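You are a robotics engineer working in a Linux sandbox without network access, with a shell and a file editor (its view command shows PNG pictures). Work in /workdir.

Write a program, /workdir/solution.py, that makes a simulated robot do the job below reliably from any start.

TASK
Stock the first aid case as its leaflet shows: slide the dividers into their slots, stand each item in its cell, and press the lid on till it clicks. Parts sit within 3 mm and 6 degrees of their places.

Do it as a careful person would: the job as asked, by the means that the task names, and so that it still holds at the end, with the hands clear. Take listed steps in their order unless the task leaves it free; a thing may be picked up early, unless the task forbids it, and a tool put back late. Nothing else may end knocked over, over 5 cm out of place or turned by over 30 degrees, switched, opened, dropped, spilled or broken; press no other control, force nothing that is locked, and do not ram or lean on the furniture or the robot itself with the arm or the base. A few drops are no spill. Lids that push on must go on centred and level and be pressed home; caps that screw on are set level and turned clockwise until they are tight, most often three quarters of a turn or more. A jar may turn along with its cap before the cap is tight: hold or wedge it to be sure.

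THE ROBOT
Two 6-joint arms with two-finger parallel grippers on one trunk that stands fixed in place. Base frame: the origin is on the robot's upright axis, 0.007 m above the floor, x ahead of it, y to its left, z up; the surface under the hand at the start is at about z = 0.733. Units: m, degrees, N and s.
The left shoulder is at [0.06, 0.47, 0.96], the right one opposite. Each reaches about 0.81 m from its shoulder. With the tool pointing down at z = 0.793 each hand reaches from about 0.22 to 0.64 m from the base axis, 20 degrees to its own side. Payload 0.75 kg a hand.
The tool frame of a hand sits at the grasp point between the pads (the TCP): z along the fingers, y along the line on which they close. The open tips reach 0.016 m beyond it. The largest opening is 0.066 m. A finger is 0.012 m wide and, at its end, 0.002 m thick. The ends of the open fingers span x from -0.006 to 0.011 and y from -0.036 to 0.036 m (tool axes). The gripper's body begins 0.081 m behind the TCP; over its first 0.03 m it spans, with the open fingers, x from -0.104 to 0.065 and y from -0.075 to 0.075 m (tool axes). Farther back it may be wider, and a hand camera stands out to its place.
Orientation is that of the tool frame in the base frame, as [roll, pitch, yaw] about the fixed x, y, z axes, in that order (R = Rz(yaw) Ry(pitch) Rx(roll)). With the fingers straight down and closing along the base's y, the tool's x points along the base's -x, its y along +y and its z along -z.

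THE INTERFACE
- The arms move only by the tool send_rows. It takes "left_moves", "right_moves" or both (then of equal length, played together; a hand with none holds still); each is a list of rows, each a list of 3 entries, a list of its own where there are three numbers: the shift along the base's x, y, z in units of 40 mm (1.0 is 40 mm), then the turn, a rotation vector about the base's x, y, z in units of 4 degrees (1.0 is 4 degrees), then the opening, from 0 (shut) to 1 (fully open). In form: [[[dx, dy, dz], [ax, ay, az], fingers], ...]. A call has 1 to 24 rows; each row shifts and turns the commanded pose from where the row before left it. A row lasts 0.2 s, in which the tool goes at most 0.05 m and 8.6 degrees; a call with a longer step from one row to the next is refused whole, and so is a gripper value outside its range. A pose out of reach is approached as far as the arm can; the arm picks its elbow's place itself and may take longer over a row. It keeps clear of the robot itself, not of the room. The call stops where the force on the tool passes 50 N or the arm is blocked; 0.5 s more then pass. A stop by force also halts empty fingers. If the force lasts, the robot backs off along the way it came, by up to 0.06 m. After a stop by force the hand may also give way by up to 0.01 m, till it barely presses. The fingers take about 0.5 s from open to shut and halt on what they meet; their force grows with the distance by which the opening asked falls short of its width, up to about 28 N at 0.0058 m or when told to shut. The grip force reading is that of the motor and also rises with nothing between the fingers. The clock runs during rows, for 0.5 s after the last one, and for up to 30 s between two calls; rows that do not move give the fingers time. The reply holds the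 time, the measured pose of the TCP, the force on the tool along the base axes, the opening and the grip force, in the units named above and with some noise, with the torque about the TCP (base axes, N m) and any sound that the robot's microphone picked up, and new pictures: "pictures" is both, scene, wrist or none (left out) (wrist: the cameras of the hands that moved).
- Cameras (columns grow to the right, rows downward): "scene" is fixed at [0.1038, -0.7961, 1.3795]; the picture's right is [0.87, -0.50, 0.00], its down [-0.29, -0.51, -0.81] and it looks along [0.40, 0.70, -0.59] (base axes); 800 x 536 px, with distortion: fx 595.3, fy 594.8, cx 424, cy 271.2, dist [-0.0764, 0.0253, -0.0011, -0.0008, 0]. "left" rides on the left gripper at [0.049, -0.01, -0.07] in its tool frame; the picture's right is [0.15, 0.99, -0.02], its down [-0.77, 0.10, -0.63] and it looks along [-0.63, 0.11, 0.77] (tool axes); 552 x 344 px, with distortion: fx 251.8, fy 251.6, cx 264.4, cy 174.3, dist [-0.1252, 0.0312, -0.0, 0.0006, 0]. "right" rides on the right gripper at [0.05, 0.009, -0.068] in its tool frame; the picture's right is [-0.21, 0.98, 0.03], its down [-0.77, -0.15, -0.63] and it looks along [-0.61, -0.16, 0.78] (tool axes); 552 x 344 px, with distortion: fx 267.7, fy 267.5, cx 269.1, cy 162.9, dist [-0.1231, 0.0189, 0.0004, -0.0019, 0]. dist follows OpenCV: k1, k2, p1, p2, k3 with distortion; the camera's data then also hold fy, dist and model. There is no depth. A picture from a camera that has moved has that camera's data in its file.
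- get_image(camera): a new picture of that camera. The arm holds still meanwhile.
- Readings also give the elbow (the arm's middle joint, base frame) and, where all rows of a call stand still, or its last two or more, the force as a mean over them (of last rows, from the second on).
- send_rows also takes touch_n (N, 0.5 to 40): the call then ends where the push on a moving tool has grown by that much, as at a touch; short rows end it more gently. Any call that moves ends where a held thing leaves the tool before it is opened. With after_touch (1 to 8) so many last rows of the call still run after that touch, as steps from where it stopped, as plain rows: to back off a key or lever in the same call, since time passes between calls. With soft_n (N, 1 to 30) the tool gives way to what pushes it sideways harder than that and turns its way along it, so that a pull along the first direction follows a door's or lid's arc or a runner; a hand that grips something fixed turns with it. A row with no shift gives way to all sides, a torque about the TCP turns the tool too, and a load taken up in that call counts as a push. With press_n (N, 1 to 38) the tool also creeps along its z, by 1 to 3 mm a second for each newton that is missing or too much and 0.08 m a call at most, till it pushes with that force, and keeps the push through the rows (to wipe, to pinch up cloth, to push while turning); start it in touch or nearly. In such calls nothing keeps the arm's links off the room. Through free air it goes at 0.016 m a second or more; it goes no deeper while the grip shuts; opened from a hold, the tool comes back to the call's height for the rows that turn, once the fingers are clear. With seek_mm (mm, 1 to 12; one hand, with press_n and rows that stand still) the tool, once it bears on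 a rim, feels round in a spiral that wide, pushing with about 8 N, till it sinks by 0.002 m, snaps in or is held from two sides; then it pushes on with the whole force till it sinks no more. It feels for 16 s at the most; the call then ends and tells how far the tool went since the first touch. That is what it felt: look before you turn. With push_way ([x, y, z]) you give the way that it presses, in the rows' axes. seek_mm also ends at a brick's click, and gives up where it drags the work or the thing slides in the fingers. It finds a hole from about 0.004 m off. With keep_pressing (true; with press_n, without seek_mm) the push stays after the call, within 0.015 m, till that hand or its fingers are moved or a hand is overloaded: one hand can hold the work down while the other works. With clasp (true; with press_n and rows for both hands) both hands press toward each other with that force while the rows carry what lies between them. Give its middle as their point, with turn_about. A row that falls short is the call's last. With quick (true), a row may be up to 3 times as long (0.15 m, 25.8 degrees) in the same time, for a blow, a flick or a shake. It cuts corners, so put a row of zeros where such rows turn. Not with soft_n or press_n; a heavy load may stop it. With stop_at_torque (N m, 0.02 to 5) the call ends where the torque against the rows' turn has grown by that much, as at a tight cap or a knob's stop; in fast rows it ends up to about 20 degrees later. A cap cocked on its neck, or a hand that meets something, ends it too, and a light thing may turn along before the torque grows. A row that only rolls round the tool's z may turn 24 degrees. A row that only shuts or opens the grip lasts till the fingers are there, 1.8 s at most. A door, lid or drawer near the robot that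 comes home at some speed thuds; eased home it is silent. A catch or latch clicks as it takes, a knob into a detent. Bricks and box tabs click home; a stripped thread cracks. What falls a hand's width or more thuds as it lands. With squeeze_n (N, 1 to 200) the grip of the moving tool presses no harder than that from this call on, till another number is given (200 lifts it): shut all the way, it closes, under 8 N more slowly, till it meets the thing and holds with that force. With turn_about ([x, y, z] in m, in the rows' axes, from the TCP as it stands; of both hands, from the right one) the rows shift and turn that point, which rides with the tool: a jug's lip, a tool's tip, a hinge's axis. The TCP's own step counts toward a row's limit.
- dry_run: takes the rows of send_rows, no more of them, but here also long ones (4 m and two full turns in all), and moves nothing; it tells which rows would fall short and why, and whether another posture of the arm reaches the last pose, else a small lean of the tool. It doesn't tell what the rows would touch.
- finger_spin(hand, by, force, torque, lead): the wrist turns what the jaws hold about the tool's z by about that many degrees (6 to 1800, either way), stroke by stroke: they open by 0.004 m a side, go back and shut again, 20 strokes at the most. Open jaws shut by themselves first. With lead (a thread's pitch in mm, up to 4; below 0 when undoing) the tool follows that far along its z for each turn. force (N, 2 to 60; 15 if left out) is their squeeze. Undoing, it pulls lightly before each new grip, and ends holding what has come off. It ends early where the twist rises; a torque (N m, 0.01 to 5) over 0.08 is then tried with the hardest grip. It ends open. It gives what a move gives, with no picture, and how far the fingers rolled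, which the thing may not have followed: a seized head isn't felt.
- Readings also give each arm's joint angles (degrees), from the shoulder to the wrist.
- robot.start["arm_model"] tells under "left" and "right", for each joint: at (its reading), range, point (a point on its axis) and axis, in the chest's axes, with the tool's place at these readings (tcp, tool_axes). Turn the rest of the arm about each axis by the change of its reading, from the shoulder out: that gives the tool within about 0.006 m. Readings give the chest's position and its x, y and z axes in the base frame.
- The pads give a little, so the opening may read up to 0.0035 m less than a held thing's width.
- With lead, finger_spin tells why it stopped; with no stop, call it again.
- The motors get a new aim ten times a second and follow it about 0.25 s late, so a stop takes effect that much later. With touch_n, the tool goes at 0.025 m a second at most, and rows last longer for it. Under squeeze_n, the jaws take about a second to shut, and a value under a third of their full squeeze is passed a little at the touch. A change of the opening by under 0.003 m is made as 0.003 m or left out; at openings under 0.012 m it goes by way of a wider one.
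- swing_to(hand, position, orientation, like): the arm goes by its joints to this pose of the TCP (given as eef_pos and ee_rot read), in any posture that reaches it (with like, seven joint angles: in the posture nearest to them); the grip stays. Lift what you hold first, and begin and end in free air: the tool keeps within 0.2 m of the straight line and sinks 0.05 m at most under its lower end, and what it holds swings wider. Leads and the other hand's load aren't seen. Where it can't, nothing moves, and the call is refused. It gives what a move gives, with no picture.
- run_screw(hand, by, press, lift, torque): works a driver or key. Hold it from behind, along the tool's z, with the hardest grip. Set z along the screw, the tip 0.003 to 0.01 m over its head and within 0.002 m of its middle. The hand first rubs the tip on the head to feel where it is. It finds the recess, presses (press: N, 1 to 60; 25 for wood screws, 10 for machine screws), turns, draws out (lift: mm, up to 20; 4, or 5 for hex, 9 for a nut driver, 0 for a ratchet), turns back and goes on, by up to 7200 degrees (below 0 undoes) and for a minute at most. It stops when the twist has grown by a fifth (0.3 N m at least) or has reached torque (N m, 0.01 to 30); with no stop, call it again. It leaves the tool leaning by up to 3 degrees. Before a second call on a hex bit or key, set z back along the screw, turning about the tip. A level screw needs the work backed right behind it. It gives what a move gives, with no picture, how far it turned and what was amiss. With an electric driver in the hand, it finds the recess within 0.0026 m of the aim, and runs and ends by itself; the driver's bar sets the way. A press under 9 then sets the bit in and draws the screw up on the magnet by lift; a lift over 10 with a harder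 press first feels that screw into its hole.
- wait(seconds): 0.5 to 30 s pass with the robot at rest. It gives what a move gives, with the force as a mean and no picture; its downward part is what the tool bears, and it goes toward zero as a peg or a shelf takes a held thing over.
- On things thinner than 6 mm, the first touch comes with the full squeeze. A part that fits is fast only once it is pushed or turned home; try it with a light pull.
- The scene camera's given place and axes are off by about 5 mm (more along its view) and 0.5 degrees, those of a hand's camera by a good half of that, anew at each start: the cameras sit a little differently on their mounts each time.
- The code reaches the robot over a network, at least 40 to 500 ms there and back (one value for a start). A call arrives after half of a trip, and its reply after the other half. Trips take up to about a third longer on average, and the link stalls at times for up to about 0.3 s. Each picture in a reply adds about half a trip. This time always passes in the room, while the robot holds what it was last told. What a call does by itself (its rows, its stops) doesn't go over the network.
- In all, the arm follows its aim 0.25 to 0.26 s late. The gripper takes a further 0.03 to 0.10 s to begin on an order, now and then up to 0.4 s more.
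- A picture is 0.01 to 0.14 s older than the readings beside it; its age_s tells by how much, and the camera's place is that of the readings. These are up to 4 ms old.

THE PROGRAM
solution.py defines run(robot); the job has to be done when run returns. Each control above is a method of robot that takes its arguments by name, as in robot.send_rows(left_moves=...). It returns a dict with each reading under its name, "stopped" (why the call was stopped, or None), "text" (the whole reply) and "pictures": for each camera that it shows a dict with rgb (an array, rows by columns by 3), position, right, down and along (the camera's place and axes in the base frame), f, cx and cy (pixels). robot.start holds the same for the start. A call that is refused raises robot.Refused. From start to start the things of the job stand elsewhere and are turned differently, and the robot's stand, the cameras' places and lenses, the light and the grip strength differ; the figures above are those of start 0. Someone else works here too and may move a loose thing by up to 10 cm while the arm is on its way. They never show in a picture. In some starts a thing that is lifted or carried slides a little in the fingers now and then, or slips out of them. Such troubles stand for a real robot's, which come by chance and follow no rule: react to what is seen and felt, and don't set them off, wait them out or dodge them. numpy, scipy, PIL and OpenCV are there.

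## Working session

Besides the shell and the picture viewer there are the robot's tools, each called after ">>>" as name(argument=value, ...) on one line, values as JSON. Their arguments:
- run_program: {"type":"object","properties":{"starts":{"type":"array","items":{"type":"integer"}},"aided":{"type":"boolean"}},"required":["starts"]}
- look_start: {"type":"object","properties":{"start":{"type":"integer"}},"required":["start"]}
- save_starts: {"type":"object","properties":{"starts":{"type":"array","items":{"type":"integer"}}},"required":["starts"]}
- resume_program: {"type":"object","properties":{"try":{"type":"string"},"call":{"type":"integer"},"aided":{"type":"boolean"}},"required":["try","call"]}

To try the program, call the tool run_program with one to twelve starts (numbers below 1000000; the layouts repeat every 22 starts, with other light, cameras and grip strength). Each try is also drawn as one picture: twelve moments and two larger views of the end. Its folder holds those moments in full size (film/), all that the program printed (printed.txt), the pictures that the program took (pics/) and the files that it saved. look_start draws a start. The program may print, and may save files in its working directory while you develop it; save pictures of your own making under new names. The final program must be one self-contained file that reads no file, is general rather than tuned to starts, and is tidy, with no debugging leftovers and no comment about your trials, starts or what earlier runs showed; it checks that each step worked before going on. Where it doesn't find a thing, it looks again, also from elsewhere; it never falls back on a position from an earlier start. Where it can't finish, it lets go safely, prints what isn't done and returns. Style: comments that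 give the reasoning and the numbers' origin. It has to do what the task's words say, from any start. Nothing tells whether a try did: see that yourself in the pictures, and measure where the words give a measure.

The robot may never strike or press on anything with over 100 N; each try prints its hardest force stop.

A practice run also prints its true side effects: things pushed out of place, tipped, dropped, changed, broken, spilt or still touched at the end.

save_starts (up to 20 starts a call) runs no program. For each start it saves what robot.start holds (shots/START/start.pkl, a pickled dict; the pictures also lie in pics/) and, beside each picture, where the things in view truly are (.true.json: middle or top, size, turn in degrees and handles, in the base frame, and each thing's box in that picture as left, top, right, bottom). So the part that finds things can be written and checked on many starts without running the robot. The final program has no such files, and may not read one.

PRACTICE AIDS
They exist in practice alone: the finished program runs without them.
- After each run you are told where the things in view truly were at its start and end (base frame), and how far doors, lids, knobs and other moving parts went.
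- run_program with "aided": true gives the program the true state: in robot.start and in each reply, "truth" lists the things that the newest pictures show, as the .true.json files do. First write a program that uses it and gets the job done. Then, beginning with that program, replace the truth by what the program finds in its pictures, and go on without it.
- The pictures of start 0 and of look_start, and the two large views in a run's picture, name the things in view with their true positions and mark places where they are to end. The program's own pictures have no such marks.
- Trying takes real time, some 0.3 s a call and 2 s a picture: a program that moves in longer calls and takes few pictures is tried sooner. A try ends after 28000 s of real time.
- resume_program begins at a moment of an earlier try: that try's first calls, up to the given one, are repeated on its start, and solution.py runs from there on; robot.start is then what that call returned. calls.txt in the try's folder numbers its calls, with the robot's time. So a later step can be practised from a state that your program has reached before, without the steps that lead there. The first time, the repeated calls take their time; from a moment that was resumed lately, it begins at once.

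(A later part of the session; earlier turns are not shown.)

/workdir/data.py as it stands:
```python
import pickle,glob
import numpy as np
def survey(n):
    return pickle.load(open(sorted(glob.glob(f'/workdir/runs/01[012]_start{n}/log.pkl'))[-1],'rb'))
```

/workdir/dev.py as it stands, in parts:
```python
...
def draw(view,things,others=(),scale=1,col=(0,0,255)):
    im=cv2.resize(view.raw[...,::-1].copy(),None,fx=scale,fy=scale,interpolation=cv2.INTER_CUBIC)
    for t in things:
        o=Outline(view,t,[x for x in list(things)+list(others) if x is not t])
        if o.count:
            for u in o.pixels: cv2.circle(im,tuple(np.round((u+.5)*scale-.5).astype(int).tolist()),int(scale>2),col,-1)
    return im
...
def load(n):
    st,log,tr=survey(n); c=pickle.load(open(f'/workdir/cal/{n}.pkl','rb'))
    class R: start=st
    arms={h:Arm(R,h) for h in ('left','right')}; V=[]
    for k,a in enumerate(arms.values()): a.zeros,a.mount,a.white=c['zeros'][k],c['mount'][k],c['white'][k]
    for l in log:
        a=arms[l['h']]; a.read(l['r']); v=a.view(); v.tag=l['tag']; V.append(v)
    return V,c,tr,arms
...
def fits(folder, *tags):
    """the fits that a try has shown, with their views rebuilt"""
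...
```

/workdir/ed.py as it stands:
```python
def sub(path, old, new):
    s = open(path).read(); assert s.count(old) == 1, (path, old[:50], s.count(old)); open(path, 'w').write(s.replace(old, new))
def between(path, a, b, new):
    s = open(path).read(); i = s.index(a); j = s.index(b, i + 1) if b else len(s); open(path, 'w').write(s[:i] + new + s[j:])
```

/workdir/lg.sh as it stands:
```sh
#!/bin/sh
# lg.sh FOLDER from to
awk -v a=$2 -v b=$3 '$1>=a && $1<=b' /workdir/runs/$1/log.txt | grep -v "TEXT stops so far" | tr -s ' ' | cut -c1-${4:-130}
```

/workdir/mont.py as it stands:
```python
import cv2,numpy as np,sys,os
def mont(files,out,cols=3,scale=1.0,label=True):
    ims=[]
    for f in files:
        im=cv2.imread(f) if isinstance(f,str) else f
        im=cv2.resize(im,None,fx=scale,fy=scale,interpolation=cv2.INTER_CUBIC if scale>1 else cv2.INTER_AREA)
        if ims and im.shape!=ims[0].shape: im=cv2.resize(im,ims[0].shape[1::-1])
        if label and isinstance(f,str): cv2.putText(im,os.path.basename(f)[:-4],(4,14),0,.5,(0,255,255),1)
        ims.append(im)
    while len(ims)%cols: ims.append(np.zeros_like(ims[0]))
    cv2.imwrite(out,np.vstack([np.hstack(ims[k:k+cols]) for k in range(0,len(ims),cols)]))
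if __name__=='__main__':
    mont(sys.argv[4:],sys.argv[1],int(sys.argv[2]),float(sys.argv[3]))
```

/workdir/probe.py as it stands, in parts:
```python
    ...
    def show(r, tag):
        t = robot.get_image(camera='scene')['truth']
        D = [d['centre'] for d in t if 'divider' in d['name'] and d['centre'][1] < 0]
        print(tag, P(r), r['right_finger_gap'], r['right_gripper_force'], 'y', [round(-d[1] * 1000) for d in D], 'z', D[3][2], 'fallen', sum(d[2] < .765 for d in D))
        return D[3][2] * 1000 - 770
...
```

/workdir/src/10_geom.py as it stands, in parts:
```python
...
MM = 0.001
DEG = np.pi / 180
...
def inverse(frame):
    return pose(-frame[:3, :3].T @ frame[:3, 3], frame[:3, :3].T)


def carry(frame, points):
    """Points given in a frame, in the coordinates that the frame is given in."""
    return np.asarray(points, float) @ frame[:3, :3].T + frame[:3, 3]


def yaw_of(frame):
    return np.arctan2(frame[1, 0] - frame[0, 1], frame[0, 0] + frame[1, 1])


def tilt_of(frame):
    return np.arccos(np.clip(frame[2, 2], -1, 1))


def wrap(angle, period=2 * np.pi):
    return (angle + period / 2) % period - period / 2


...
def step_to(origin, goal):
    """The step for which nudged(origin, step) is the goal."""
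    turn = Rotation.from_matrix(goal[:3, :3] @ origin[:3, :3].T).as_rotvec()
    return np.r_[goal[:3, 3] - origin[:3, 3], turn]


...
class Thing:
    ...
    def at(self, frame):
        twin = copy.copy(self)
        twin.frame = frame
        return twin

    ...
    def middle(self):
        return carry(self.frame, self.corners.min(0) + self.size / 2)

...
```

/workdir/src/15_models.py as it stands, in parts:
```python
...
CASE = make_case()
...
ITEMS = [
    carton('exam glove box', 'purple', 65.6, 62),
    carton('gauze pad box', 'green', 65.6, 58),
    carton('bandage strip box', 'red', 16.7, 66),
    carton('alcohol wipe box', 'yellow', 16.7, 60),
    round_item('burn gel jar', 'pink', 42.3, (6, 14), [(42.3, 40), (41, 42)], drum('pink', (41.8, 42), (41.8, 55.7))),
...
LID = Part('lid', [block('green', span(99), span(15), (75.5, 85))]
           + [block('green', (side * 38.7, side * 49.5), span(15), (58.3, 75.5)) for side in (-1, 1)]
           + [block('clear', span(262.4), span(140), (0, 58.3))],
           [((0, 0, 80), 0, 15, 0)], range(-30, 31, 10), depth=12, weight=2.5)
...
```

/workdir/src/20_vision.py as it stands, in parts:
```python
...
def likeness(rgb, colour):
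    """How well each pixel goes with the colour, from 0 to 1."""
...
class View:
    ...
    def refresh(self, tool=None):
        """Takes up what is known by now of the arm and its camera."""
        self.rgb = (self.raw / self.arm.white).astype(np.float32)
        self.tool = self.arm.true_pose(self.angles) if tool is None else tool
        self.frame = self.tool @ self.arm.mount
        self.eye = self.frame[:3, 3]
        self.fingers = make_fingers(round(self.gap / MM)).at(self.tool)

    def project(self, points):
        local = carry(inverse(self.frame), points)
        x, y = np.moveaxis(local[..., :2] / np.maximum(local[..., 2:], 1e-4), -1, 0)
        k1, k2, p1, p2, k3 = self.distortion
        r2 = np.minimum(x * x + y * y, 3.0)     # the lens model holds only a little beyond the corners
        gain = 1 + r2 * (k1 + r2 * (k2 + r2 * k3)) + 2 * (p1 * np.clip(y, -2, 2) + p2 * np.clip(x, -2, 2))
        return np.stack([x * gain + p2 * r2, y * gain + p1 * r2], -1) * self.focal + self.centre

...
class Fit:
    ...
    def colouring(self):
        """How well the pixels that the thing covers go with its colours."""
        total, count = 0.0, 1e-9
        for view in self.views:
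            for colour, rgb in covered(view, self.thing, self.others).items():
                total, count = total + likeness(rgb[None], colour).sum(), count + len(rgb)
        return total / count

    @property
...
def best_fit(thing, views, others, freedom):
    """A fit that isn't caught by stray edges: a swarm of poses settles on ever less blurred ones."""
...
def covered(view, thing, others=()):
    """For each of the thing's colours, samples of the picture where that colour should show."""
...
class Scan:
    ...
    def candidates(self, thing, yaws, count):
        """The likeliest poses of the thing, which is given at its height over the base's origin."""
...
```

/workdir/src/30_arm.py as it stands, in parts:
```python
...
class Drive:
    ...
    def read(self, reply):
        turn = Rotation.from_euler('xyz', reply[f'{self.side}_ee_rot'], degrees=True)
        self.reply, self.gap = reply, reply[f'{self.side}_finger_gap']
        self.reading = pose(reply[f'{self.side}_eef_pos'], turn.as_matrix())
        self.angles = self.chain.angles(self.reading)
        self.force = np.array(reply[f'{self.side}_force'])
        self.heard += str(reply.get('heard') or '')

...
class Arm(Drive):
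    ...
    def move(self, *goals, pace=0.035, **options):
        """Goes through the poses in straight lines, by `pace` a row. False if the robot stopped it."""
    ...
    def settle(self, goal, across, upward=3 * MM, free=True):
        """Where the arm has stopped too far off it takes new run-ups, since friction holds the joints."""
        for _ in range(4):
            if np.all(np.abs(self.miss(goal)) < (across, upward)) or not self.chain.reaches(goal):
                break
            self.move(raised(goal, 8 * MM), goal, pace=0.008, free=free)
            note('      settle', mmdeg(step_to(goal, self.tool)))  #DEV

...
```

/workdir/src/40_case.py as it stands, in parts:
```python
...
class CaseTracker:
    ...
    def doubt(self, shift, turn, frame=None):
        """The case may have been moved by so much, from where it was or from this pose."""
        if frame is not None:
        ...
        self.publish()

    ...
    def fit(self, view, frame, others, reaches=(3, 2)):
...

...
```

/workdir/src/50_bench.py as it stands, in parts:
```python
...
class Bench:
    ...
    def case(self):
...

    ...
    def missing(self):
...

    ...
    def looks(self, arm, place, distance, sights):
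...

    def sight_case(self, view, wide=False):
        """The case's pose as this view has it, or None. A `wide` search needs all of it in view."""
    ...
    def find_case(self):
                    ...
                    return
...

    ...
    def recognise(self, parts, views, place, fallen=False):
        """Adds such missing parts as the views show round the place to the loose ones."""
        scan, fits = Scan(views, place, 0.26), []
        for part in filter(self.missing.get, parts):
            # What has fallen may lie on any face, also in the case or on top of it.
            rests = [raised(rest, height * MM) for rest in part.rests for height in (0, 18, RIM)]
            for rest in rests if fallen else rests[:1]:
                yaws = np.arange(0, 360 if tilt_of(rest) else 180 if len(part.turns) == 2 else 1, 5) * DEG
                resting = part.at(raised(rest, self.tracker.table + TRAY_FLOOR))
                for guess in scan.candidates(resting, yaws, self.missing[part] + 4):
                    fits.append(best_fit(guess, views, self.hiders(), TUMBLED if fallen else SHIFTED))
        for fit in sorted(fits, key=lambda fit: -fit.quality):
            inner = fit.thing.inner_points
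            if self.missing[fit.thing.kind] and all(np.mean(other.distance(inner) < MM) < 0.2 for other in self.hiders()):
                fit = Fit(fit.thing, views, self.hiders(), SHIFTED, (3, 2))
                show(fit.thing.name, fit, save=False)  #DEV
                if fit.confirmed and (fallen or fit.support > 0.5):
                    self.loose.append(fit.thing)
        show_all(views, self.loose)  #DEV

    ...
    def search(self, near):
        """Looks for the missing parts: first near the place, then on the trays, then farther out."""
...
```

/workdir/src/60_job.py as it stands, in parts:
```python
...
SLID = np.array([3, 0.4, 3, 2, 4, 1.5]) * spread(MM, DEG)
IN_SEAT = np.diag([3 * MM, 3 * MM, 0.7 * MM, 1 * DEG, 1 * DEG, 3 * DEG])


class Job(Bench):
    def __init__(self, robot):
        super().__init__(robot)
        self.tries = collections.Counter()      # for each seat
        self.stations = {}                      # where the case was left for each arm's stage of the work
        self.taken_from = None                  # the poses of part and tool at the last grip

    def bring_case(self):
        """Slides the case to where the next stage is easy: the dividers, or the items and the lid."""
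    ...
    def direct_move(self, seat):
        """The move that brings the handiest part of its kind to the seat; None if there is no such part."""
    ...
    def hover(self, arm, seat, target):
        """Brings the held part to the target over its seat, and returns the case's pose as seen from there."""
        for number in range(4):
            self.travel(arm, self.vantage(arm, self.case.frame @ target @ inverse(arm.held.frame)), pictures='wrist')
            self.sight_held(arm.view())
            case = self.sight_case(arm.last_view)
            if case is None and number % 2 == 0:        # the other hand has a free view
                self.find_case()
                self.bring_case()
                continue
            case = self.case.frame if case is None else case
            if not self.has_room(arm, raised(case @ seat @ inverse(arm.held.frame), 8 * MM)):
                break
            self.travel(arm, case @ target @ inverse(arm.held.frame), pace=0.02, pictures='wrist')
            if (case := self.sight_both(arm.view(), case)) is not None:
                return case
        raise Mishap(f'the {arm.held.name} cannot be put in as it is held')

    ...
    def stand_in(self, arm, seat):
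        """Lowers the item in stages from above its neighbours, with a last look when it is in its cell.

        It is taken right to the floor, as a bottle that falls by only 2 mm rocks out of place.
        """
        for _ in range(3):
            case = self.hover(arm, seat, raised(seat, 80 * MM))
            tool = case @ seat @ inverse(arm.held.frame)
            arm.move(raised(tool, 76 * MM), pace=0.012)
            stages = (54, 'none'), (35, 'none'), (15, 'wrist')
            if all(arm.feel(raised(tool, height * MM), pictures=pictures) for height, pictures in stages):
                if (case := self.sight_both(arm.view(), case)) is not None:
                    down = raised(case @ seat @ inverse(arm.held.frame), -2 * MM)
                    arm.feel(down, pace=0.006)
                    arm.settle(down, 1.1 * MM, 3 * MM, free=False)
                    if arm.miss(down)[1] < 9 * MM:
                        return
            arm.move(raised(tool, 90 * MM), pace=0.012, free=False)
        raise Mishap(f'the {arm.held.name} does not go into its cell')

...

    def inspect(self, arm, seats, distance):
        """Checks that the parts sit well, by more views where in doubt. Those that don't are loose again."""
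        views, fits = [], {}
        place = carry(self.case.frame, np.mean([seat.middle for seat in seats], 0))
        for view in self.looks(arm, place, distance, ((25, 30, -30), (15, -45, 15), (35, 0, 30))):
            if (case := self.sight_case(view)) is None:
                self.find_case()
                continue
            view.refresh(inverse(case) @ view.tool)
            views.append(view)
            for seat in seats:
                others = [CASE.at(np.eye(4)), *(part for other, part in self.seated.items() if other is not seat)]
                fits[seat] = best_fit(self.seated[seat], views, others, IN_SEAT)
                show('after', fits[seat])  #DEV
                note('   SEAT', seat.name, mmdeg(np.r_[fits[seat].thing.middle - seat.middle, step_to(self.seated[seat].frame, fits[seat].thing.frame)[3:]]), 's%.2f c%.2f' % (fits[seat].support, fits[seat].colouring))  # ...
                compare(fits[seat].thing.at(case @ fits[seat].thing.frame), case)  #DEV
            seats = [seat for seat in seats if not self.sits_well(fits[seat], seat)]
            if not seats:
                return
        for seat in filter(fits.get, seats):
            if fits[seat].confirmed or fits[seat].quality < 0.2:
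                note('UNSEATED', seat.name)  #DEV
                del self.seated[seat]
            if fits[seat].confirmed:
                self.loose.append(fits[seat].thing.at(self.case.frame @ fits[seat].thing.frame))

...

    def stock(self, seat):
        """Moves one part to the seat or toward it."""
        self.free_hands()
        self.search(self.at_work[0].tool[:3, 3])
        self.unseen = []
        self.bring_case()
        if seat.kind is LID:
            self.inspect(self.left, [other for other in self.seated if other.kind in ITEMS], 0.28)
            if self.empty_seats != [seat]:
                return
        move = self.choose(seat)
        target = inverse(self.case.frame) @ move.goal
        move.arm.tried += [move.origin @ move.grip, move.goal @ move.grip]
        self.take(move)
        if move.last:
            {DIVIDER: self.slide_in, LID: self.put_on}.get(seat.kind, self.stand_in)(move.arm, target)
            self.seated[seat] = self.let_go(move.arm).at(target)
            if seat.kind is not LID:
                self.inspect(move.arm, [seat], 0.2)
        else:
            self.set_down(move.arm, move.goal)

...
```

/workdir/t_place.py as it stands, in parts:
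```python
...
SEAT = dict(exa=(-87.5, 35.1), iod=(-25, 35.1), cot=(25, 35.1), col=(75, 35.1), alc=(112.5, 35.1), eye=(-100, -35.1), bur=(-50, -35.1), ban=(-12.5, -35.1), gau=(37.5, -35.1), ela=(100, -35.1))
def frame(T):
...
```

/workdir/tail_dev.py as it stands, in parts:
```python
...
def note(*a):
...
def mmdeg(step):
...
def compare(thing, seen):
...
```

```bash
cd /workdir && cat > t_lidshift.py <<'EOF'
"""t_lidshift.py RUNS: true shifts of items within the case during the lid's step, and the worst end offsets"""
import sys, glob, pickle, re, numpy as np
from t_place import frame, SEAT
def local(T):
    F = frame(T)
    return F and (F, {t['name'][:3]: (np.array(t['centre'][:2]) @ [1000, 1000j] - F[0]) / F[1] - np.dot(SEAT[t['name'][:3]], [1, 1j]) for t in T if t['name'][:3] in SEAT})
c = lambda z: '(%.1f,%.1f)' % (z.real, z.imag)
for pat in (a for a in sys.argv[1:] if a != '-v'):
  for d in sorted(glob.glob(f'/workdir/runs/{pat}*')):
    try: log = open(d + '/log.txt').read(); start, R = pickle.load(open(d + '/replies.pkl', 'rb'))
    except Exception: continue
    if not (m := re.search(r'(\d+) take lid', log)): continue
    S = [(k, L) for k, (n, a, r) in enumerate(R, 1) if k >= int(m[1]) - 3 and r.get('truth') and (L := local(r['truth'])) and len(L[1]) > 5]
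    if not S: continue
    (F0, A), (F1, B) = S[0][1], S[-1][1]
    if '-v' in sys.argv:
        for k, (F, P) in S: print(k, c((F[0] - F0[0]) / F0[1]), ' '.join(n + c(P[n]) for n in P))
    D = {n: B[n] - A[n] for n in B if n in A}; w = max(D, key=lambda n: abs(D[n])); e = max(B, key=lambda n: abs(B[n]))
    print(d.split('/')[-1], 'case %.1f' % abs(F1[0] - F0[0]), 'mean', c(np.mean(list(D.values()))), 'most', w, c(D[w]), 'end', e, '%.1f' % abs(B[e]), 'fails', log.count('LID FAILED'))
EOF
python3 t_lidshift.py 046 045 034 033 2>&1 | tail -40; python3 t_lidshift.py 046_start138 -v | sed -n '16,32p' | cut -c1-130
```

```text
046_start132 case 0.0 mean (0.1,0.1) most ela (0.8,0.6) end gau 1.9 fails 0
046_start138 case 5.1 mean (-0.9,1.2) most ban (-1.8,2.4) end ban 2.7 fails 0
046_start142 case 0.7 mean (-0.4,-0.0) most ban (-1.0,0.4) end ban 1.6 fails 0
046_start144 case 0.3 mean (-0.2,0.6) most eye (-0.2,0.9) end ban 2.4 fails 0
046_start145 case 1.5 mean (-0.1,0.0) most ela (-0.7,-1.2) end ela 1.8 fails 0
046_start148 case 0.1 mean (0.2,0.1) most exa (2.3,0.2) end exa 1.8 fails 1
046_start153 case 0.1 mean (0.1,0.0) most exa (1.0,-0.2) end ela 1.5 fails 0
045_start100 case 0.9 mean (0.0,-0.1) most ela (0.0,-0.8) end bur 1.8 fails 0
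045_start111 case 0.1 mean (-0.1,-0.2) most gau (-0.1,-1.0) end ban 1.3 fails 1
045_start90 case 4.3 mean (0.5,0.7) most ela (1.6,1.1) end ela 2.8 fails 0
045_start91 case 1.4 mean (-0.1,0.1) most ela (-0.9,0.1) end ban 1.7 fails 0
045_start92 case 2.2 mean (0.1,0.2) most iod (0.8,0.7) end ela 1.8 fails 0
045_start93 case 1.6 mean (0.1,0.7) most eye (0.4,1.2) end exa 2.1 fails 0
034_start81 case 1.4 mean (0.1,0.1) most ela (0.9,-0.1) end ban 2.0 fails 0
034_start82 case 5.9 mean (1.1,-0.8) most exa (5.0,-7.9) end exa 10.0 fails 4
034_start83 case 0.5 mean (0.4,-0.1) most eye (0.5,-0.7) end ban 2.5 fails 0
034_start85 case 0.1 mean (0.1,-0.1) most exa (0.7,-0.7) end exa 1.5 fails 0
034_start86 case 0.1 mean (0.1,-0.0) most exa (0.1,0.1) end ela 2.4 fails 4
034_start87 case 0.0 mean (0.6,1.2) most gau (2.1,2.9) end gau 4.1 fails 20
033_start73 case 0.4 mean (0.1,-0.2) most iod (1.0,-0.5) end bur 1.8 fails 0
033_start74 case 0.9 mean (0.1,0.3) most ela (0.6,0.9) end exa 1.7 fails 0
033_start75 case 0.1 mean (0.0,0.1) most ela (0.0,0.2) end gau 2.2 fails 0
033_start77 case 0.3 mean (-0.1,0.2) most bur (0.7,0.6) end gau 0.8 fails 0
033_start78 case 0.8 mean (-0.2,0.2) most iod (-0.8,0.3) end iod 1.3 fails 0
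033_start79 case 2.5 mean (-0.3,-0.2) most ela (-0.9,-0.5) end ela 2.5 fails 0
033_start80 case 0.0 mean (0.0,0.0) most eye (0.0,0.0) end exa 2.7 fails 0
442 (0.0,0.0) eye(-0.1,-1.3) bur(0.9,0.2) ban(-0.5,-1.0) gau(0.5,-0.5) ela(0.0,1.6) exa(-0.1,-0.8) iod(0.5,0.3)
443 (0.0,0.0) eye(-0.1,-1.3) bur(0.9,0.2) ban(-0.6,0.0) gau(0.5,-0.5) ela(0.0,1.6) exa(-0.1,-0.8) iod(0.5,0.3)
444 (0.0,0.0) eye(-0.1,-1.3) bur(0.9,0.2) ban(-0.6,0.0) gau(0.5,-0.5) ela(0.0,1.6) exa(-0.1,-0.8) iod(0.5,0.3)
445 (0.0,0.0) eye(-0.1,-1.3) bur(0.9,0.2) ban(-0.6,0.0) gau(0.5,-0.5) ela(0.0,1.6) exa(-0.1,-0.8) iod(0.5,0.3)
446 (0.0,0.0) eye(-0.1,-1.3) bur(0.9,0.2) ban(-0.6,0.0) gau(0.5,-0.5) ela(0.0,1.6) exa(-0.1,-0.8) iod(0.5,0.3)
447 (0.0,-0.1) eye(-0.1,-1.2) bur(0.9,-0.7) ban(-0.6,0.1) gau(0.5,-0.4) ela(-0.0,1.7) exa(-0.1,-0.7) iod(0.5,-0.6)
448 (0.0,-0.4) eye(-0.1,-0.9) bur(0.9,-0.3) ban(-0.6,0.4) gau(0.5,-0.0) ela(0.0,1.1) exa(-0.1,-0.4) iod(0.5,-0.2)
449 (1.3,-1.6) eye(-1.4,0.1) bur(-0.3,0.7) ban(-1.8,0.6) gau(-0.7,0.2) ela(-0.2,2.4) exa(-0.5,0.7) iod(0.1,0.9)
450 (1.4,-0.7) eye(-0.3,-0.2) bur(-0.3,0.6) ban(-1.7,0.7) gau(-0.6,-0.5) ela(-0.1,2.0) exa(0.2,0.5) iod(0.8,1.0)
451 (1.5,0.0) eye(-0.5,0.1) bur(-0.4,0.9) ban(-1.9,0.9) gau(0.3,-0.2) ela(-0.2,1.2) exa(0.1,0.7) iod(0.7,1.2)
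452 (1.5,0.0) eye(-0.5,0.1) bur(-0.4,0.9) ban(-1.9,0.9) gau(0.3,-0.2) ela(-0.2,1.2) exa(0.1,0.7) iod(0.7,1.2)
453 (1.6,0.1) eye(-0.5,-0.2) bur(-0.5,0.7) ban(-1.9,0.8) gau(0.2,-0.2) ela(-0.3,1.3) exa(-0.0,0.5) iod(0.5,1.1)
454 (0.5,-4.5) eye(-0.9,-0.1) bur(0.1,1.5) ban(-1.4,1.7) gau(-0.4,0.4) ela(0.1,1.4) exa(-0.7,1.1) iod(-0.2,1.2)
455 (0.2,-4.8) eye(-0.7,-0.6) bur(-0.7,0.9) ban(-1.2,1.1) gau(-0.2,0.7) ela(-0.7,1.6) exa(-0.4,0.6) iod(0.1,1.6)
456 (0.2,-5.1) eye(-0.8,-0.1) bur(-0.8,1.4) ban(-2.3,1.4) gau(-0.2,-0.1) ela(-0.8,1.7) exa(-0.3,1.1) iod(0.2,1.9)
457 (0.2,-5.1) eye(-0.8,-0.1) bur(-0.8,1.4) ban(-2.3,1.4) gau(-0.2,-0.1) ela(-0.8,1.7) exa(-0.3,1.1) iod(0.2,1.9)
458 (0.2,-5.1) eye(-0.8,-0.1) bur(-0.8,1.4) ban(-2.3,1.4) gau(-0.2,-0.1) ela(-0.8,1.7) exa(-0.3,1.1) iod(0.2,1.9)
```

```bash
cd /workdir && cat > t_press.py <<'EOF'
"""t_press.py RUNS: lid steps: radial/tangential/vertical force reading and tool shift"""
import sys, glob, pickle, re, numpy as np
for pat in sys.argv[1:]:
  for d in sorted(glob.glob(f'/workdir/runs/{pat}*')):
    try: log = open(d + '/log.txt').read(); start, R = pickle.load(open(d + '/replies.pkl', 'rb'))
    except Exception: continue
    off = int(m[1]) if (m := re.search(r'restored \S+ (\d+)', log)) else 0
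    ks = [int(k) - off for k in re.findall(r'(\d+) +press', log)]
    if not ks: continue
    s = 'left' if 'left_moves' in R[ks[-1] - 1][1] else 'right'; p0 = np.array(R[ks[0] - 2][2][s + '_eef_pos']); u = (p0[:2] - [.06, .47 if s == 'left' else -.47]) @ [1, 1j]; o = ''
    for k in [ks[0] - 1] + ks:
        r = R[k - 1][2]; f = np.array(r[s + '_force']); p = (np.array(r[s + '_eef_pos']) - p0) * 1000; F, P = f[:2] @ [1, 1j] / u * abs(u), p[:2] @ [1, 1j] / u * abs(u)
        o += ' | F%.0f,%.0f,%.0f' % (F.real, F.imag, f[2]) + (' d%.1f,%.1f,%.1f' % (P.real, P.imag, p[2]) if k >= ks[0] else '')
    print(d.split('/')[-1][:3], d.split('start')[-1], s[0], 'r%.2f' % abs(u), o[:170])
EOF
python3 t_press.py 046 045 033 2>&1 | tail -30
```

```text
046 132 r r0.59  | F7,-1,11 | F-16,-0,-2 d-0.3,0.0,0.6 | F9,-0,25 d-0.8,0.1,-1.9
046 138 r r0.59  | F7,-0,6 | F-18,-1,2 d0.1,-0.0,0.2 | F10,2,23 d-3.8,-0.0,-7.7
046 142 r r0.60  | F-23,-1,7 | F8,0,10 d-0.9,0.9,-0.3
046 144 r r0.64  | F1,3,9 | F-12,-2,7 d0.1,0.1,0.0 | F11,2,21 d-0.8,0.3,-0.9
046 145 r r0.65  | F12,4,5 | F-14,-3,7 d0.3,0.1,0.0 | F-0,0,22 d0.5,-0.1,-0.4 | F-5,-1,27 d0.1,-0.3,-1.1
046 148 r r0.59  | F1,-1,10 | F3,-1,6 d0.0,0.0,-0.1 | F-4,-0,20 d0.1,-0.2,-0.2 | F-7,-1,31 d-0.7,-0.4,-1.4
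046 153 r r0.65  | F5,4,6 | F-5,-0,8 d-0.0,0.1,0.1 | F-12,-3,20 d-0.0,0.2,0.0 | F3,-1,26 d-0.8,0.2,-0.7
045 100 r r0.64  | F9,3,8 | F-20,-3,5 d0.1,-0.3,-0.4
045 111 r r0.65  | F-11,0,4 | F4,1,10 d0.1,-0.0,-1.8 | F-3,1,20 d0.1,-0.2,-2.1 | F1,1,26 d0.8,-0.1,-2.9
045 90 r r0.65  | F-22,3,-0 | F10,0,14 d-0.9,-0.3,-1.4 | F-0,1,19 d-0.8,-0.3,-1.7 | F18,-2,27 d-0.2,-0.0,-2.7
045 91 r r0.58  | F-1,-0,7 | F-9,1,6 d-0.6,0.2,-0.2 | F9,-2,26 d-0.7,0.4,-0.5 | F-1,0,25 d-0.7,0.4,-0.5 | F-0,0,32 d-0.7,0.3,-1.5
045 92 r r0.64  | F-17,-1,2 | F8,2,13 d-0.9,0.4,-0.5 | F3,-0,20 d-1.0,0.6,-0.7 | F-0,-1,25 d-0.6,0.2,-1.8
045 93 r r0.63  | F-1,0,7 | F-11,1,8 d-0.1,-0.3,-0.2 | F-0,-0,19 d-2.8,2.4,-7.8
033 73 r r0.58  | F1,1,7 | F0,1,9 d0.0,0.0,0.1 | F3,-0,21 d-0.8,-0.2,-0.6
033 74 r r0.62  | F-6,0,5 | F-8,0,7 d-0.4,0.0,-0.2 | F1,-1,19 d0.1,0.3,-1.4
033 75 r r0.61  | F-3,1,10 | F-6,-1,5 d-0.6,0.1,0.0 | F-9,-0,20 d-1.4,0.0,-0.3 | F-1,-0,26 d-1.3,0.1,-1.3
033 79 r r0.65  | F19,4,-3 | F-17,-3,13 d2.2,-0.4,-0.9 | F4,2,22 d1.7,-0.6,-1.2 | F0,2,26 d0.9,-0.6,-2.4
033 80 r r0.64  | F-5,-1,7 | F1,-0,9 d-0.4,-0.0,-0.4 | F-10,1,19 d-0.7,-0.4,-0.4 | F1,1,30 d-1.1,-0.7,-0.5 | F5,-0,32 d-1.3,-0.7,-1.4
```

```bash
cd /workdir && python3 - <<'EOF'
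import pickle, re, numpy as np
for f in ('046_start138', '045_start93', '046_start145', '045_start91'):
    log = open(f'/workdir/runs/{f}/log.txt').read(); st, R = pickle.load(open(f'/workdir/runs/{f}/replies.pkl', 'rb'))
    ks = [int(k) for k in re.findall(r'(\d+) +press', log)]
    print(f, re.findall(r'take lid.*axis (.*)', log), ' '.join('%d:%.1f/%.0f' % (k, R[k-1][2]['right_finger_gap']*1000, R[k-1][2]['right_gripper_force']) for k in range(ks[0]-3, ks[-1]+2)))
EOF
./lg.sh 045_start93 425 470 150 | grep -E "feel|settle|lid|press" | tail -14
```

```text
046_start138 ['[-25.9 -16.8 -95.1]'] 450:16.1/33 451:16.1/33 452:16.3/33 453:16.3/33 454:14.2/33 455:13.9/33
045_start93 ['[-50.   15.  -85.3]'] 450:15.0/27 451:15.2/27 452:15.2/27 453:15.2/28 454:13.9/27 455:13.8/27
046_start145 ['[-76.6   0.  -64.3]'] 442:15.4/33 443:15.4/33 444:15.4/33 445:15.4/34 446:15.4/33 447:15.4/33 448:15.4/33
045_start91 ['[ 34.2   0.  -94. ]'] 485:15.5/33 486:15.5/33 487:15.7/33 488:15.7/33 489:15.7/33 490:15.7/33 491:15.7/33 492:15.7/33
445 feel [ 1.9 0.2 -0.8 -0.1 -0.6 0.2]
446 settle [ 0. -0.5 -4.4 -0.1 -0.1 0.1]
447 settle [ 0.6 -0.5 -2.9 -0.3 -0.1 0.1]
448 settle [ 1.1 0.6 0.4 0. -0.2 0.4]
449 feel [ 1.3 0.8 0.2 0. -0.1 0.2]
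449 lid [ 1.9 3.9 11.3 -2.9 1.6 0.2] [2.4 2.8 2.9]
450 feel [ 3. -0.3 0.2 0.2 -0.2 0. ]
450 lid [-1. 1.4 10.3 -2.7 1.7 0. ] [16.6 16.4 -3.5]
451 feel [ 6.5 -0.1 8.8 0.9 -0.4 -1. ]
451 lid [-0.9 5.6 7.9 0.6 0.8 -1. ] [13.7 12.4 -0.4]
452 feel [ 4.5 0.8 6.5 0.6 -0.5 -0.7]
452 lid [-0.3 5.5 2.6 0.6 0.5 -0.7] [-0.9 -0.8 6.6]
453 press 12 [-8. -8.1 8.3] [451.7 19.7 850.5]
454 press 22 [ 0.1 -0.6 19.2] [447.8 19.3 843.1]
```

```bash
cd /workdir && cat > t_glare.py <<'EOF'
from dev import *
import os
rows = []
for pat in sys.argv[1:]:
  for d in sorted(glob.glob(f'/workdir/runs/{pat}*')):
    if not os.path.exists(d + '/fits.pkl'): continue
    dented = False
    for f in fits(d.split('/')[-1], 'before', 'after'):
        t = f.thing
        if t.soft and (dented := dented or f.tag == 'after'): t = t.squeezed.at(t.frame)
        tot = np.zeros(3); n = 1e-9
        for v in f.views:
            for colour, rgb in covered(v, t, f.others).items():
                like, glare = likeness(rgb[None], colour)[0], (rgb * v.arm.white).max(1) > 245
                tot += like.sum(), glare.sum(), np.maximum(like, .6 * glare).sum(); n += len(rgb)
        rows.append((t.name[:7], f.folder[:3] + '_' + f.folder[9:], f.call, f.tag, f.support, *tot / n))
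pickle.dump(rows, open('/workdir/glare.pkl', 'wb'))
for name in sorted({r[0] for r in rows}):
    Q = sorted((r for r in rows if r[0] == name), key=lambda r: r[5])
    print(name, len(Q), 'p5 %.2f' % Q[len(Q) // 20][5], ' '.join('%s/%d%s s%.2f c%.2f g%.2f>%.2f;' % (r[1], r[2], r[3][0], *r[4:]) for r in Q[:12 if 'ela' in name else 4] if r[5] < .55))
EOF
time python3 t_glare.py 033 045 046 2>&1 | tail -14
```

```text
alcohol 116 p5 0.81 
bandage 98 p5 0.75 033_76/461b s0.42 c0.48 g0.10>0.50;
burn ge 85 p5 0.75 046_145/418a s0.83 c0.35 g0.66>0.66;
cold sp 89 p5 0.84 
cotton  98 p5 0.81 
divider 533 p5 0.54 046_144/87b s0.86 c0.35 g0.40>0.51; 033_75/102a s0.63 c0.37 g0.66>0.65; 046_144/47b s0.86 c0.39 g0.06>0.39; 046_144/154b s0.84 c0.42 g0.43>0.55;
elastic 127 p5 0.46 046_150/324a s0.34 c0.14 g0.91>0.61; 046_145/418a s0.65 c0.20 g0.73>0.64; 046_150/286b s0.72 c0.21 g0.94>0.64; 046_150/339b s0.46 c0.35 g0.87>0.67; 046_150/326a s0.41 c0.39 g0.85>0.70; 046_150/333b s0.30 c0.41 g0.04>0.43; 046_150/293b s0.36 c0.46 g0.37>0.63; 033_74/470a s0.64 c0.47 g0.48>0.74; 046_150/325a s0.48 c0.47 g0.87>0.74; 046_150/305b s0.53 c0.50 g0.72>0.67;
exam gl 94 p5 0.60 033_74/248b s0.30 c0.17 g0.19>0.29; 045_92/267b s0.22 c0.23 g0.13>0.29; 033_80/454a s0.80 c0.52 g0.00>0.52;
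eye was 99 p5 0.61 046_153/370b s0.09 c0.04 g0.00>0.04; 033_76/391b s0.12 c0.06 g0.00>0.06; 045_90/445a s0.00 c0.07 g0.00>0.07; 045_90/446a s0.68 c0.35 g0.00>0.35;
gauze p 94 p5 0.62 
iodine  87 p5 0.76 033_75/238b s0.21 c0.45 g0.00>0.45;
lid 40 p5 0.99 
real	0m12.470s
user	0m11.834s
sys	0m0.736s
```

```bash
cd /workdir && cat > t_b5.py <<'EOF'
from dev import *
import os
from t_place import frame
B = ITEMS[6].squeezed
def samples():
    out = []
    for d in sorted(glob.glob('/workdir/runs/03[34]_*') + glob.glob('/workdir/runs/04[5-9]_*')):
        if not os.path.exists(d + '/fits.pkl'): continue
        for f in fits(d.split('/')[-1], 'after'):
            if f.name != B.name or not (F := frame(f.truth)) or not (t := [t for t in f.truth if t['name'] == B.name]): continue
            z = (np.array(t[0]['centre'][:2]) @ [1000, 1000j] - F[0]) / F[1]; f.true = np.array([z.real, z.imag]); f.thing = B.at(f.frame); f.truth = None
            out.append(f)
    return out
if __name__ == '__main__':
    S = samples(); print(len(S), np.bincount([len(f.views) for f in S]))
    T = [f for f in S if len(f.views) == 3]; T.sort(key=lambda f: -np.linalg.norm(f.thing.middle[:2] / MM - f.true)); ims = []
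    for f in T[:6]:
        print(f.folder, f.call, f.thing.middle / MM - np.r_[f.true, 33.5])
        for v in f.views:
            u = v.project(f.thing.middle); im = cv2.getRectSubPix(draw(v, [f.thing], f.others, 3), (250, 250), tuple((u * 3).tolist())); ims.append(im)
    mont(ims, '/workdir/v/m2.png', 6)
EOF
python3 t_b5.py 2>&1 | tail -8
```

```text
105 [ 0 74 24  7]
046_start150 326 [-3.68 -1.62 -0.48]
046_start150 285 [-1.05  0.51 -1.67]
045_start100 259 [-0.02 -1.11 -2.38]
046_start150 242 [ 0.24  0.94 -1.81]
045_start90 447 [-0.75  0.3  -0.46]
046_start150 264 [-0.36 -0.4  -1.41]
```

```bash
cd /workdir && python3 - <<'EOF'
from ed import sub, between
sub('src/20_vision.py', '''        """How well the pixels that the thing covers go with its colours."""
        total, count = 0.0, 1e-9
        for view in self.views:
            for colour, rgb in covered(view, self.thing, self.others).items():
                total, count = total + likeness(rgb[None], colour).sum(), count + len(rgb)
        return total / count
''', '''        """How well the pixels that the thing covers go with its colours. Glare leaves that open."""
        total, count = 0.0, 1e-9
        for view in self.views:
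            for colour, rgb in covered(view, self.thing, self.others).items():
                glare = (rgb * view.arm.white).max(1) > 245
                total, count = total + np.maximum(likeness(rgb[None], colour), 0.6 * glare).sum(), count + len(rgb)
        return total / count
''')
sub('src/50_bench.py', '''        for part in filter(self.missing.get, parts):
''', '''        for part in dict.fromkeys(shape for part in parts if self.missing[part] for shape in (part, part.squeezed)):
''')
sub('src/50_bench.py', 'scan.candidates(resting, yaws, self.missing[part] + 4)', 'scan.candidates(resting, yaws, self.missing[part.kind] + 4)')
between('src/60_job.py', '    def inspect(self, arm, seats, distance):', '    def stock(self, seat):', '''    def inspect(self, arm, seats, distance, allowed):
        """Checks that the parts sit well, by more views where in doubt. Those that don't are loose again.

        One view errs by up to 1.5 mm, three by half of that.
        """
        views, fits = [], {}
        place = carry(self.case.frame, np.mean([seat.middle for seat in seats], 0))
        for view in self.looks(arm, place, distance, ((25, 30, -30), (15, -45, 15), (35, 0, 30))):
            if (case := self.sight_case(view)) is None:
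                self.find_case()
                continue
            view.refresh(inverse(case) @ view.tool)
            views.append(view)
            for seat in seats:
                others = [CASE.at(np.eye(4)), *(part for other, part in self.seated.items() if other is not seat)]
                fits[seat] = best_fit(self.seated[seat], views, others, IN_SEAT)
                show('after', fits[seat])  #DEV
                note('   SEAT', seat.name, mmdeg(np.r_[fits[seat].thing.middle - seat.middle, step_to(self.seated[seat].frame, fits[seat].thing.frame)[3:]]), 's%.2f c%.2f' % (fits[seat].support, fits[seat].colouring))  #DEV
                compare(fits[seat].thing.at(case @ fits[seat].thing.frame), case)  #DEV
            seats = [seat for seat in seats if not sits(fits[seat], seat, allowed - 0.35 * MM * (3 - len(views)))]
            if not seats:
                return
        for seat in filter(fits.get, seats):
            if (fit := fits[seat]).confirmed or fit.quality < 0.2:
                note('UNSEATED', seat.name)  #DEV
                del self.seated[seat]
            if fit.confirmed:
                self.loose.append(fit.thing.at(self.case.frame @ fit.thing.frame))
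                if sits(fit, seat, TOLERANCE) and np.isinf(self.direct_move(seat).cost):    # it will do, and must
                    self.loose.pop()
                    self.seated[seat] = fit.thing

''')
sub('src/60_job.py', '''IN_SEAT = np.diag([3 * MM, 3 * MM, 0.7 * MM, 1 * DEG, 1 * DEG, 3 * DEG])
''', '''IN_SEAT = np.diag([3 * MM, 3 * MM, 0.7 * MM, 1 * DEG, 1 * DEG, 3 * DEG])
TOLERANCE = 3 * MM


def sits(fit, seat, allowed):
    """Whether the part is seen so near its seat, and a degree inside the six that the task allows."""
    x, y, z = fit.thing.middle - seat.middle
    turn = wrap(yaw_of(fit.thing.frame), np.pi) if len(seat.turns) == 2 else 0
    return (fit.confirmed and np.linalg.norm([x, y, max(z, 0)]) < allowed      # nothing sinks into the floor
            and np.hypot(tilt_of(fit.thing.frame), turn) < 5 * DEG)
''')
sub('src/60_job.py', '''            self.inspect(self.left, [other for other in self.seated if other.kind in ITEMS], 0.28)
''', '''            items = [other for other in self.seated if other.kind in ITEMS]
            self.inspect(self.left, items, 0.28, min(TOLERANCE, allowed + 0.5 * MM))
''')
sub('src/60_job.py', '''        self.bring_case()
        if seat.kind is LID:
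''', '''        self.bring_case()
        # The lid's snap can shift the parts by a millimetre, so at first less is allowed than the task does.
        allowed = min(TOLERANCE, (1.8 + 0.2 * self.tries[seat]) * MM)
        if seat.kind is LID:
''')
sub('src/60_job.py', 'self.inspect(move.arm, [seat], 0.2)', 'self.inspect(move.arm, [seat], 0.2, allowed)')
sub('src/60_job.py', 'arm.settle(down, 1.1 * MM, 3 * MM, free=False)', 'arm.settle(down, 0.9 * MM, 3 * MM, free=False)')
EOF
cat ed.py; grep -n "def stock" -B4 -A26 src/60_job.py | head -50
```

```text
def sub(path, old, new):
    s = open(path).read(); assert s.count(old) == 1, (path, old[:50], s.count(old)); open(path, 'w').write(s.replace(old, new))
def between(path, a, b, new):
    s = open(path).read(); i = s.index(a); j = s.index(b, i + 1) if b else len(s); open(path, 'w').write(s[:i] + new + s[j:])
369-                if sits(fit, seat, TOLERANCE) and np.isinf(self.direct_move(seat).cost):    # it will do, and must
370-                    self.loose.pop()
371-                    self.seated[seat] = fit.thing
372-
373:    def stock(self, seat):
374-        """Moves one part to the seat or toward it."""
375-        self.free_hands()
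376-        self.search(self.at_work[0].tool[:3, 3])
377-        self.unseen = []
378-        self.bring_case()
379-        # The lid's snap can shift the parts by a millimetre, so at first less is allowed than the task does.
380-        allowed = min(TOLERANCE, (1.8 + 0.2 * self.tries[seat]) * MM)
381-        if seat.kind is LID:
382-            items = [other for other in self.seated if other.kind in ITEMS]
383-            self.inspect(self.left, items, 0.28, min(TOLERANCE, allowed + 0.5 * MM))
384-            if self.empty_seats != [seat]:
385-                return
386-        move = self.choose(seat)
387-        target = inverse(self.case.frame) @ move.goal
388-        move.arm.tried += [move.origin @ move.grip, move.goal @ move.grip]
389-        self.take(move)
390-        if move.last:
391-            {DIVIDER: self.slide_in, LID: self.put_on}.get(seat.kind, self.stand_in)(move.arm, target)
392-            self.seated[seat] = self.let_go(move.arm).at(target)
393-            if seat.kind is not LID:
394-                self.inspect(move.arm, [seat], 0.2, allowed)
395-        else:
396-            self.set_down(move.arm, move.goal)
397-
398-    def put_back(self, arm):
399-        """Where it was taken. If it has swung too far for that, the hand goes back as it came."""
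```

```bash
cd /workdir && ./lg.sh 046_start148 462 500 120 | grep -E "feel|settle|lid|press|hand|LID|truth" | cut -c1-110; echo; ./lg.sh 045_start111 488 512 120 | grep -E "feel|settle|lid|press|hand|LID" | cut -c1-110
```

```text
462 truth gauze pad box [ 36.4 -34.5 35. ] tilt 0 yaw 0 mine [ 36.9 -34.5 35.6] tilt 0.5 yaw -0.1
463 truth elastic bandage [100.3 -34.4 33. ] tilt None yaw 70 mine [ 99.9 -34. 33.4] tilt 1.1 yaw -14.1
463 truth exam glove box [-88.8 36.6 37. ] tilt 0 yaw 0 mine [-88.4 36. 36.6] tilt 0.2 yaw 0.7
463 truth iodine bottle [-25.6 34.9 41. ] tilt 0 yaw -79 mine [-25.4 34.8 40.8] tilt 0.5 yaw 15.3
463 truth case divider [50. 35. 28.] tilt 0 yaw 0 mine [25.1 36.1 33.8] tilt 0.4 yaw 14.7
463 truth case divider [50. 35. 28.] tilt 0 yaw 0 mine [73.8 35.2 41.8] tilt 0.3 yaw -14.8
463 truth case divider [100.3 35.9 28. ] tilt 0 yaw 0 mine [111.6 35.8 35.9] tilt 0.3 yaw 0.2
463 truth eye wash bottle [-100. -34.9 40. ] tilt 0 yaw -2 mine [-100. -34.9 39.8] tilt 0.7 yaw 14.9
463 truth burn gel jar [-48.7 -34.4 34. ] tilt 0 yaw 88 mine [-49.1 -34.4 33.6] tilt 0.1 yaw 15.2
463 truth bandage strip box [-12.7 -34.8 39. ] tilt 0 yaw -1 mine [-12.4 -34.3 39.1] tilt 0.5 yaw -0.6
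463 truth gauze pad box [ 36.4 -34.5 35. ] tilt 0 yaw 0 mine [ 36.9 -34.3 35.5] tilt 0.8 yaw -0.2
463 take lid right (586.1 -202.2 735.9 y-78.5 t0.0) cost 2.8 tip [-4.1 2. 68.9] axis [-34.2 16.3 -92.5]
469 feel [ 0.4 -0.4 0.4 -0.2 -0.3 -0. ]
475 in hand [-2.2 -1.9 3.2 -1.5 0.1 0.3]
476 in hand [-0.2 -0.2 0.3 -0.2 -0.1 0. ]
476 truth bandage strip box [-12.7 -34.8 39. ] tilt 0 yaw -1 mine [ 0.7 -0.2 159.3] tilt 0.3 yaw -0.2
478 feel [ 0.7 -0.8 0.4 -0.4 -0.1 -0.2]
479 feel [-0.4 0.4 -0. 0.3 -0. 0.2]
480 feel [-0.7 -0.5 0.7 0. -0. 0.2]
480 lid [ 2.5 1.5 11.8 -3. 1.6 0.2] [-5.2 -6.9 3.3]
481 feel [ 4.3 -2.4 0.9 0.1 -0.1 0.3]
481 lid [ 1.7 1.5 11. -2.9 1.7 0.3] [5.2 4.5 4.9]
482 feel [ 4.5 -0.2 12. 1.2 -0.2 -1. ]
482 lid [-1.3 3.6 11.2 0.6 1.1 -1. ] [ 9.2 11. 1.2]
483 feel [ 3.7 2.3 13.9 1.4 -0.6 -0.9]
483 lid [-2.5 5.8 10.1 1. 1.1 -0.9] [ -7.9 -12.4 10.9]
483 LID FAILED
485 in hand [ 1.7 1.8 0.2 1.1 -1. 0.8]
486 in hand [-0.2 0.2 0.1 0.1 0.1 0. ]
486 truth iodine bottle [-25.6 34.9 41. ] tilt 0 yaw -79 mine [ -0.4 0.4 161.2] tilt 0.2 yaw -0.3
488 feel [-1.5 -0. -0.6 0.2 -0.1 0.3]
489 feel [-0.8 -0.3 -1. -0.2 -0.2 0.2]
490 feel [-0.1 0.4 0.4 0.3 -0.4 0.2]
490 lid [ 3. 4.4 11.5 -2.5 1.8 0.2] [-1.3 -0.7 2.8]
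491 feel [ 6.6 -3. 0.7 0.3 -0.6 0.1]
491 lid [ 3. 4.2 10.8 -2.4 1.7 0.1] [4.1 1.3 1.8]
492 feel [ 1.4 0.6 5.3 0.4 -0.3 0.2]
492 lid [-2. 0.6 4.3 0.4 0.3 0.2] [ 9.5 13.3 -3.7]
493 feel [-0.1 1.8 7.5 0.8 -0.4 0.1]
493 lid [-2.5 1.3 3.6 0.6 0.6 0.1] [ 0.7 0.2 10.2]
494 press 12 [2.3 2.5 6.1] [358.4 37.5 844. ]
495 press 22 [-1.9 -3.6 19.5] [358.6 37.5 844. ]
496 press 29 [-2.8 -6.4 31.2] [358.4 36.7 842.7]

489 settle [-0.5 1.5 -3. -0.3 0.1 -0.3]
490 feel [ 2. 3.2 2.4 -0. -0.4 -0. ]
491 settle [ 2. 2.9 2.1 -0. -0.7 0.5]
492 settle [ 0.7 2.5 2.6 0.2 -0.4 -0. ]
493 settle [ 1.5 2.5 2.2 0.3 -0.5 0.4]
494 settle [-0.1 0.4 2.3 0.2 -0.4 -0.1]
502 in hand [ 2. -0.3 -0.6 -0.4 0.1 0.3]
503 in hand [-0.2 0. 0.1 0.1 0.1 -0. ]
505 feel [-0.1 0.4 1.5 0.2 -0.1 -0. ]
506 feel [ 1.3 0.1 1.2 -0.3 -0.4 -0.1]
507 feel [ 0.1 0.3 1. 0. -0.2 0. ]
507 lid [ 2.7 2.7 12.1 -3. 1.4 0. ] [-1.9 -1.3 2.8]
508 feel [ 0.7 0.4 1. -0.1 -0.2 0. ]
508 lid [-1. -1.6 11. -3.1 1.4 0. ] [17.2 20. -4. ]
509 feel [ 1.7 3.5 10.9 0.8 -0.7 0. ]
509 lid [ 1.6 2.9 9.9 0.7 -0.7 0. ] [12.9 14.1 0.3]
510 feel [ 0.6 3.3 11.1 1.1 -0.7 0.1]
510 lid [ 2.1 4.7 7.2 1. -0.8 0.1] [-9.6 -9.3 6.9]
510 LID FAILED
512 in hand [-0.9 -2.1 0.4 -1.3 0.8 -0.8]
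```

```bash
cd /workdir && python3 t_lidshift.py 046_start148 -v | awk '$1>=477 && $1<=497 {print $1,$2,$5,$8}' | tr '\n' ';'; ls runs/046_start148 | grep -E "^d4(7[5-6]|8[5-6])" | tr '\n' ' '; cd runs/046_start148; python3 ../../mont.py /workdir/v/m1.png 2 0.9 d475*held.jpg d476*held.jpg d485*held.jpg d486*held.jpg
```

```text
477 (-0.0,0.0) ban(-0.1,0.1) exa(-1.4,1.3);478 (-0.0,0.0) ban(-0.1,0.1) exa(-1.4,1.3);479 (-0.0,0.0) ban(-0.1,0.1) exa(-0.4,0.9);480 (-0.0,0.0) ban(-0.1,0.1) exa(0.9,1.5);481 (-0.0,0.0) ban(-0.1,0.1) exa(0.9,1.5);482 (-0.1,0.0) ban(-0.0,0.1) exa(1.0,1.5);483 (-0.1,0.0) ban(-0.0,0.1) exa(1.0,1.5);484 (-0.1,0.0) ban(-0.0,0.1) exa(1.0,1.5);485 (-0.1,0.0) ban(-0.0,0.1) exa(1.0,1.5);486 (-0.1,0.0) ban(-0.0,0.1) exa(1.0,1.5);487 (-0.1,0.0) ban(-0.0,0.1) exa(1.0,1.5);488 (-0.1,0.0) ban(-0.0,0.1) exa(1.0,1.5);489 (-0.1,0.0) ban(-0.0,0.1) exa(1.0,1.5);490 (-0.1,0.0) ban(-0.0,0.1) exa(1.0,1.5);491 (-0.1,0.0) ban(-0.0,0.1) exa(1.0,1.5);492 (-0.1,0.0) ban(-0.0,0.1) exa(1.0,1.5);493 (-0.1,0.0) ban(-0.0,0.1) exa(1.0,1.5);494 (-0.1,0.0) ban(-0.0,0.1) exa(1.0,1.5);495 (-0.1,0.0) ban(-0.0,0.1) exa(1.0,1.5);496 (-0.1,0.0) ban(-1.0,0.4) exa(1.0,1.5);497 (-0.1,0.0) ban(-1.0,0.4) exa(1.0,1.5);d475_241_held.jpg d475_242_case.jpg d476_243_held.jpg d476_244_near.jpg d485_245_held.jpg d485_246_case.jpg d486_247_held.jpg d486_248_near.jpg 
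```

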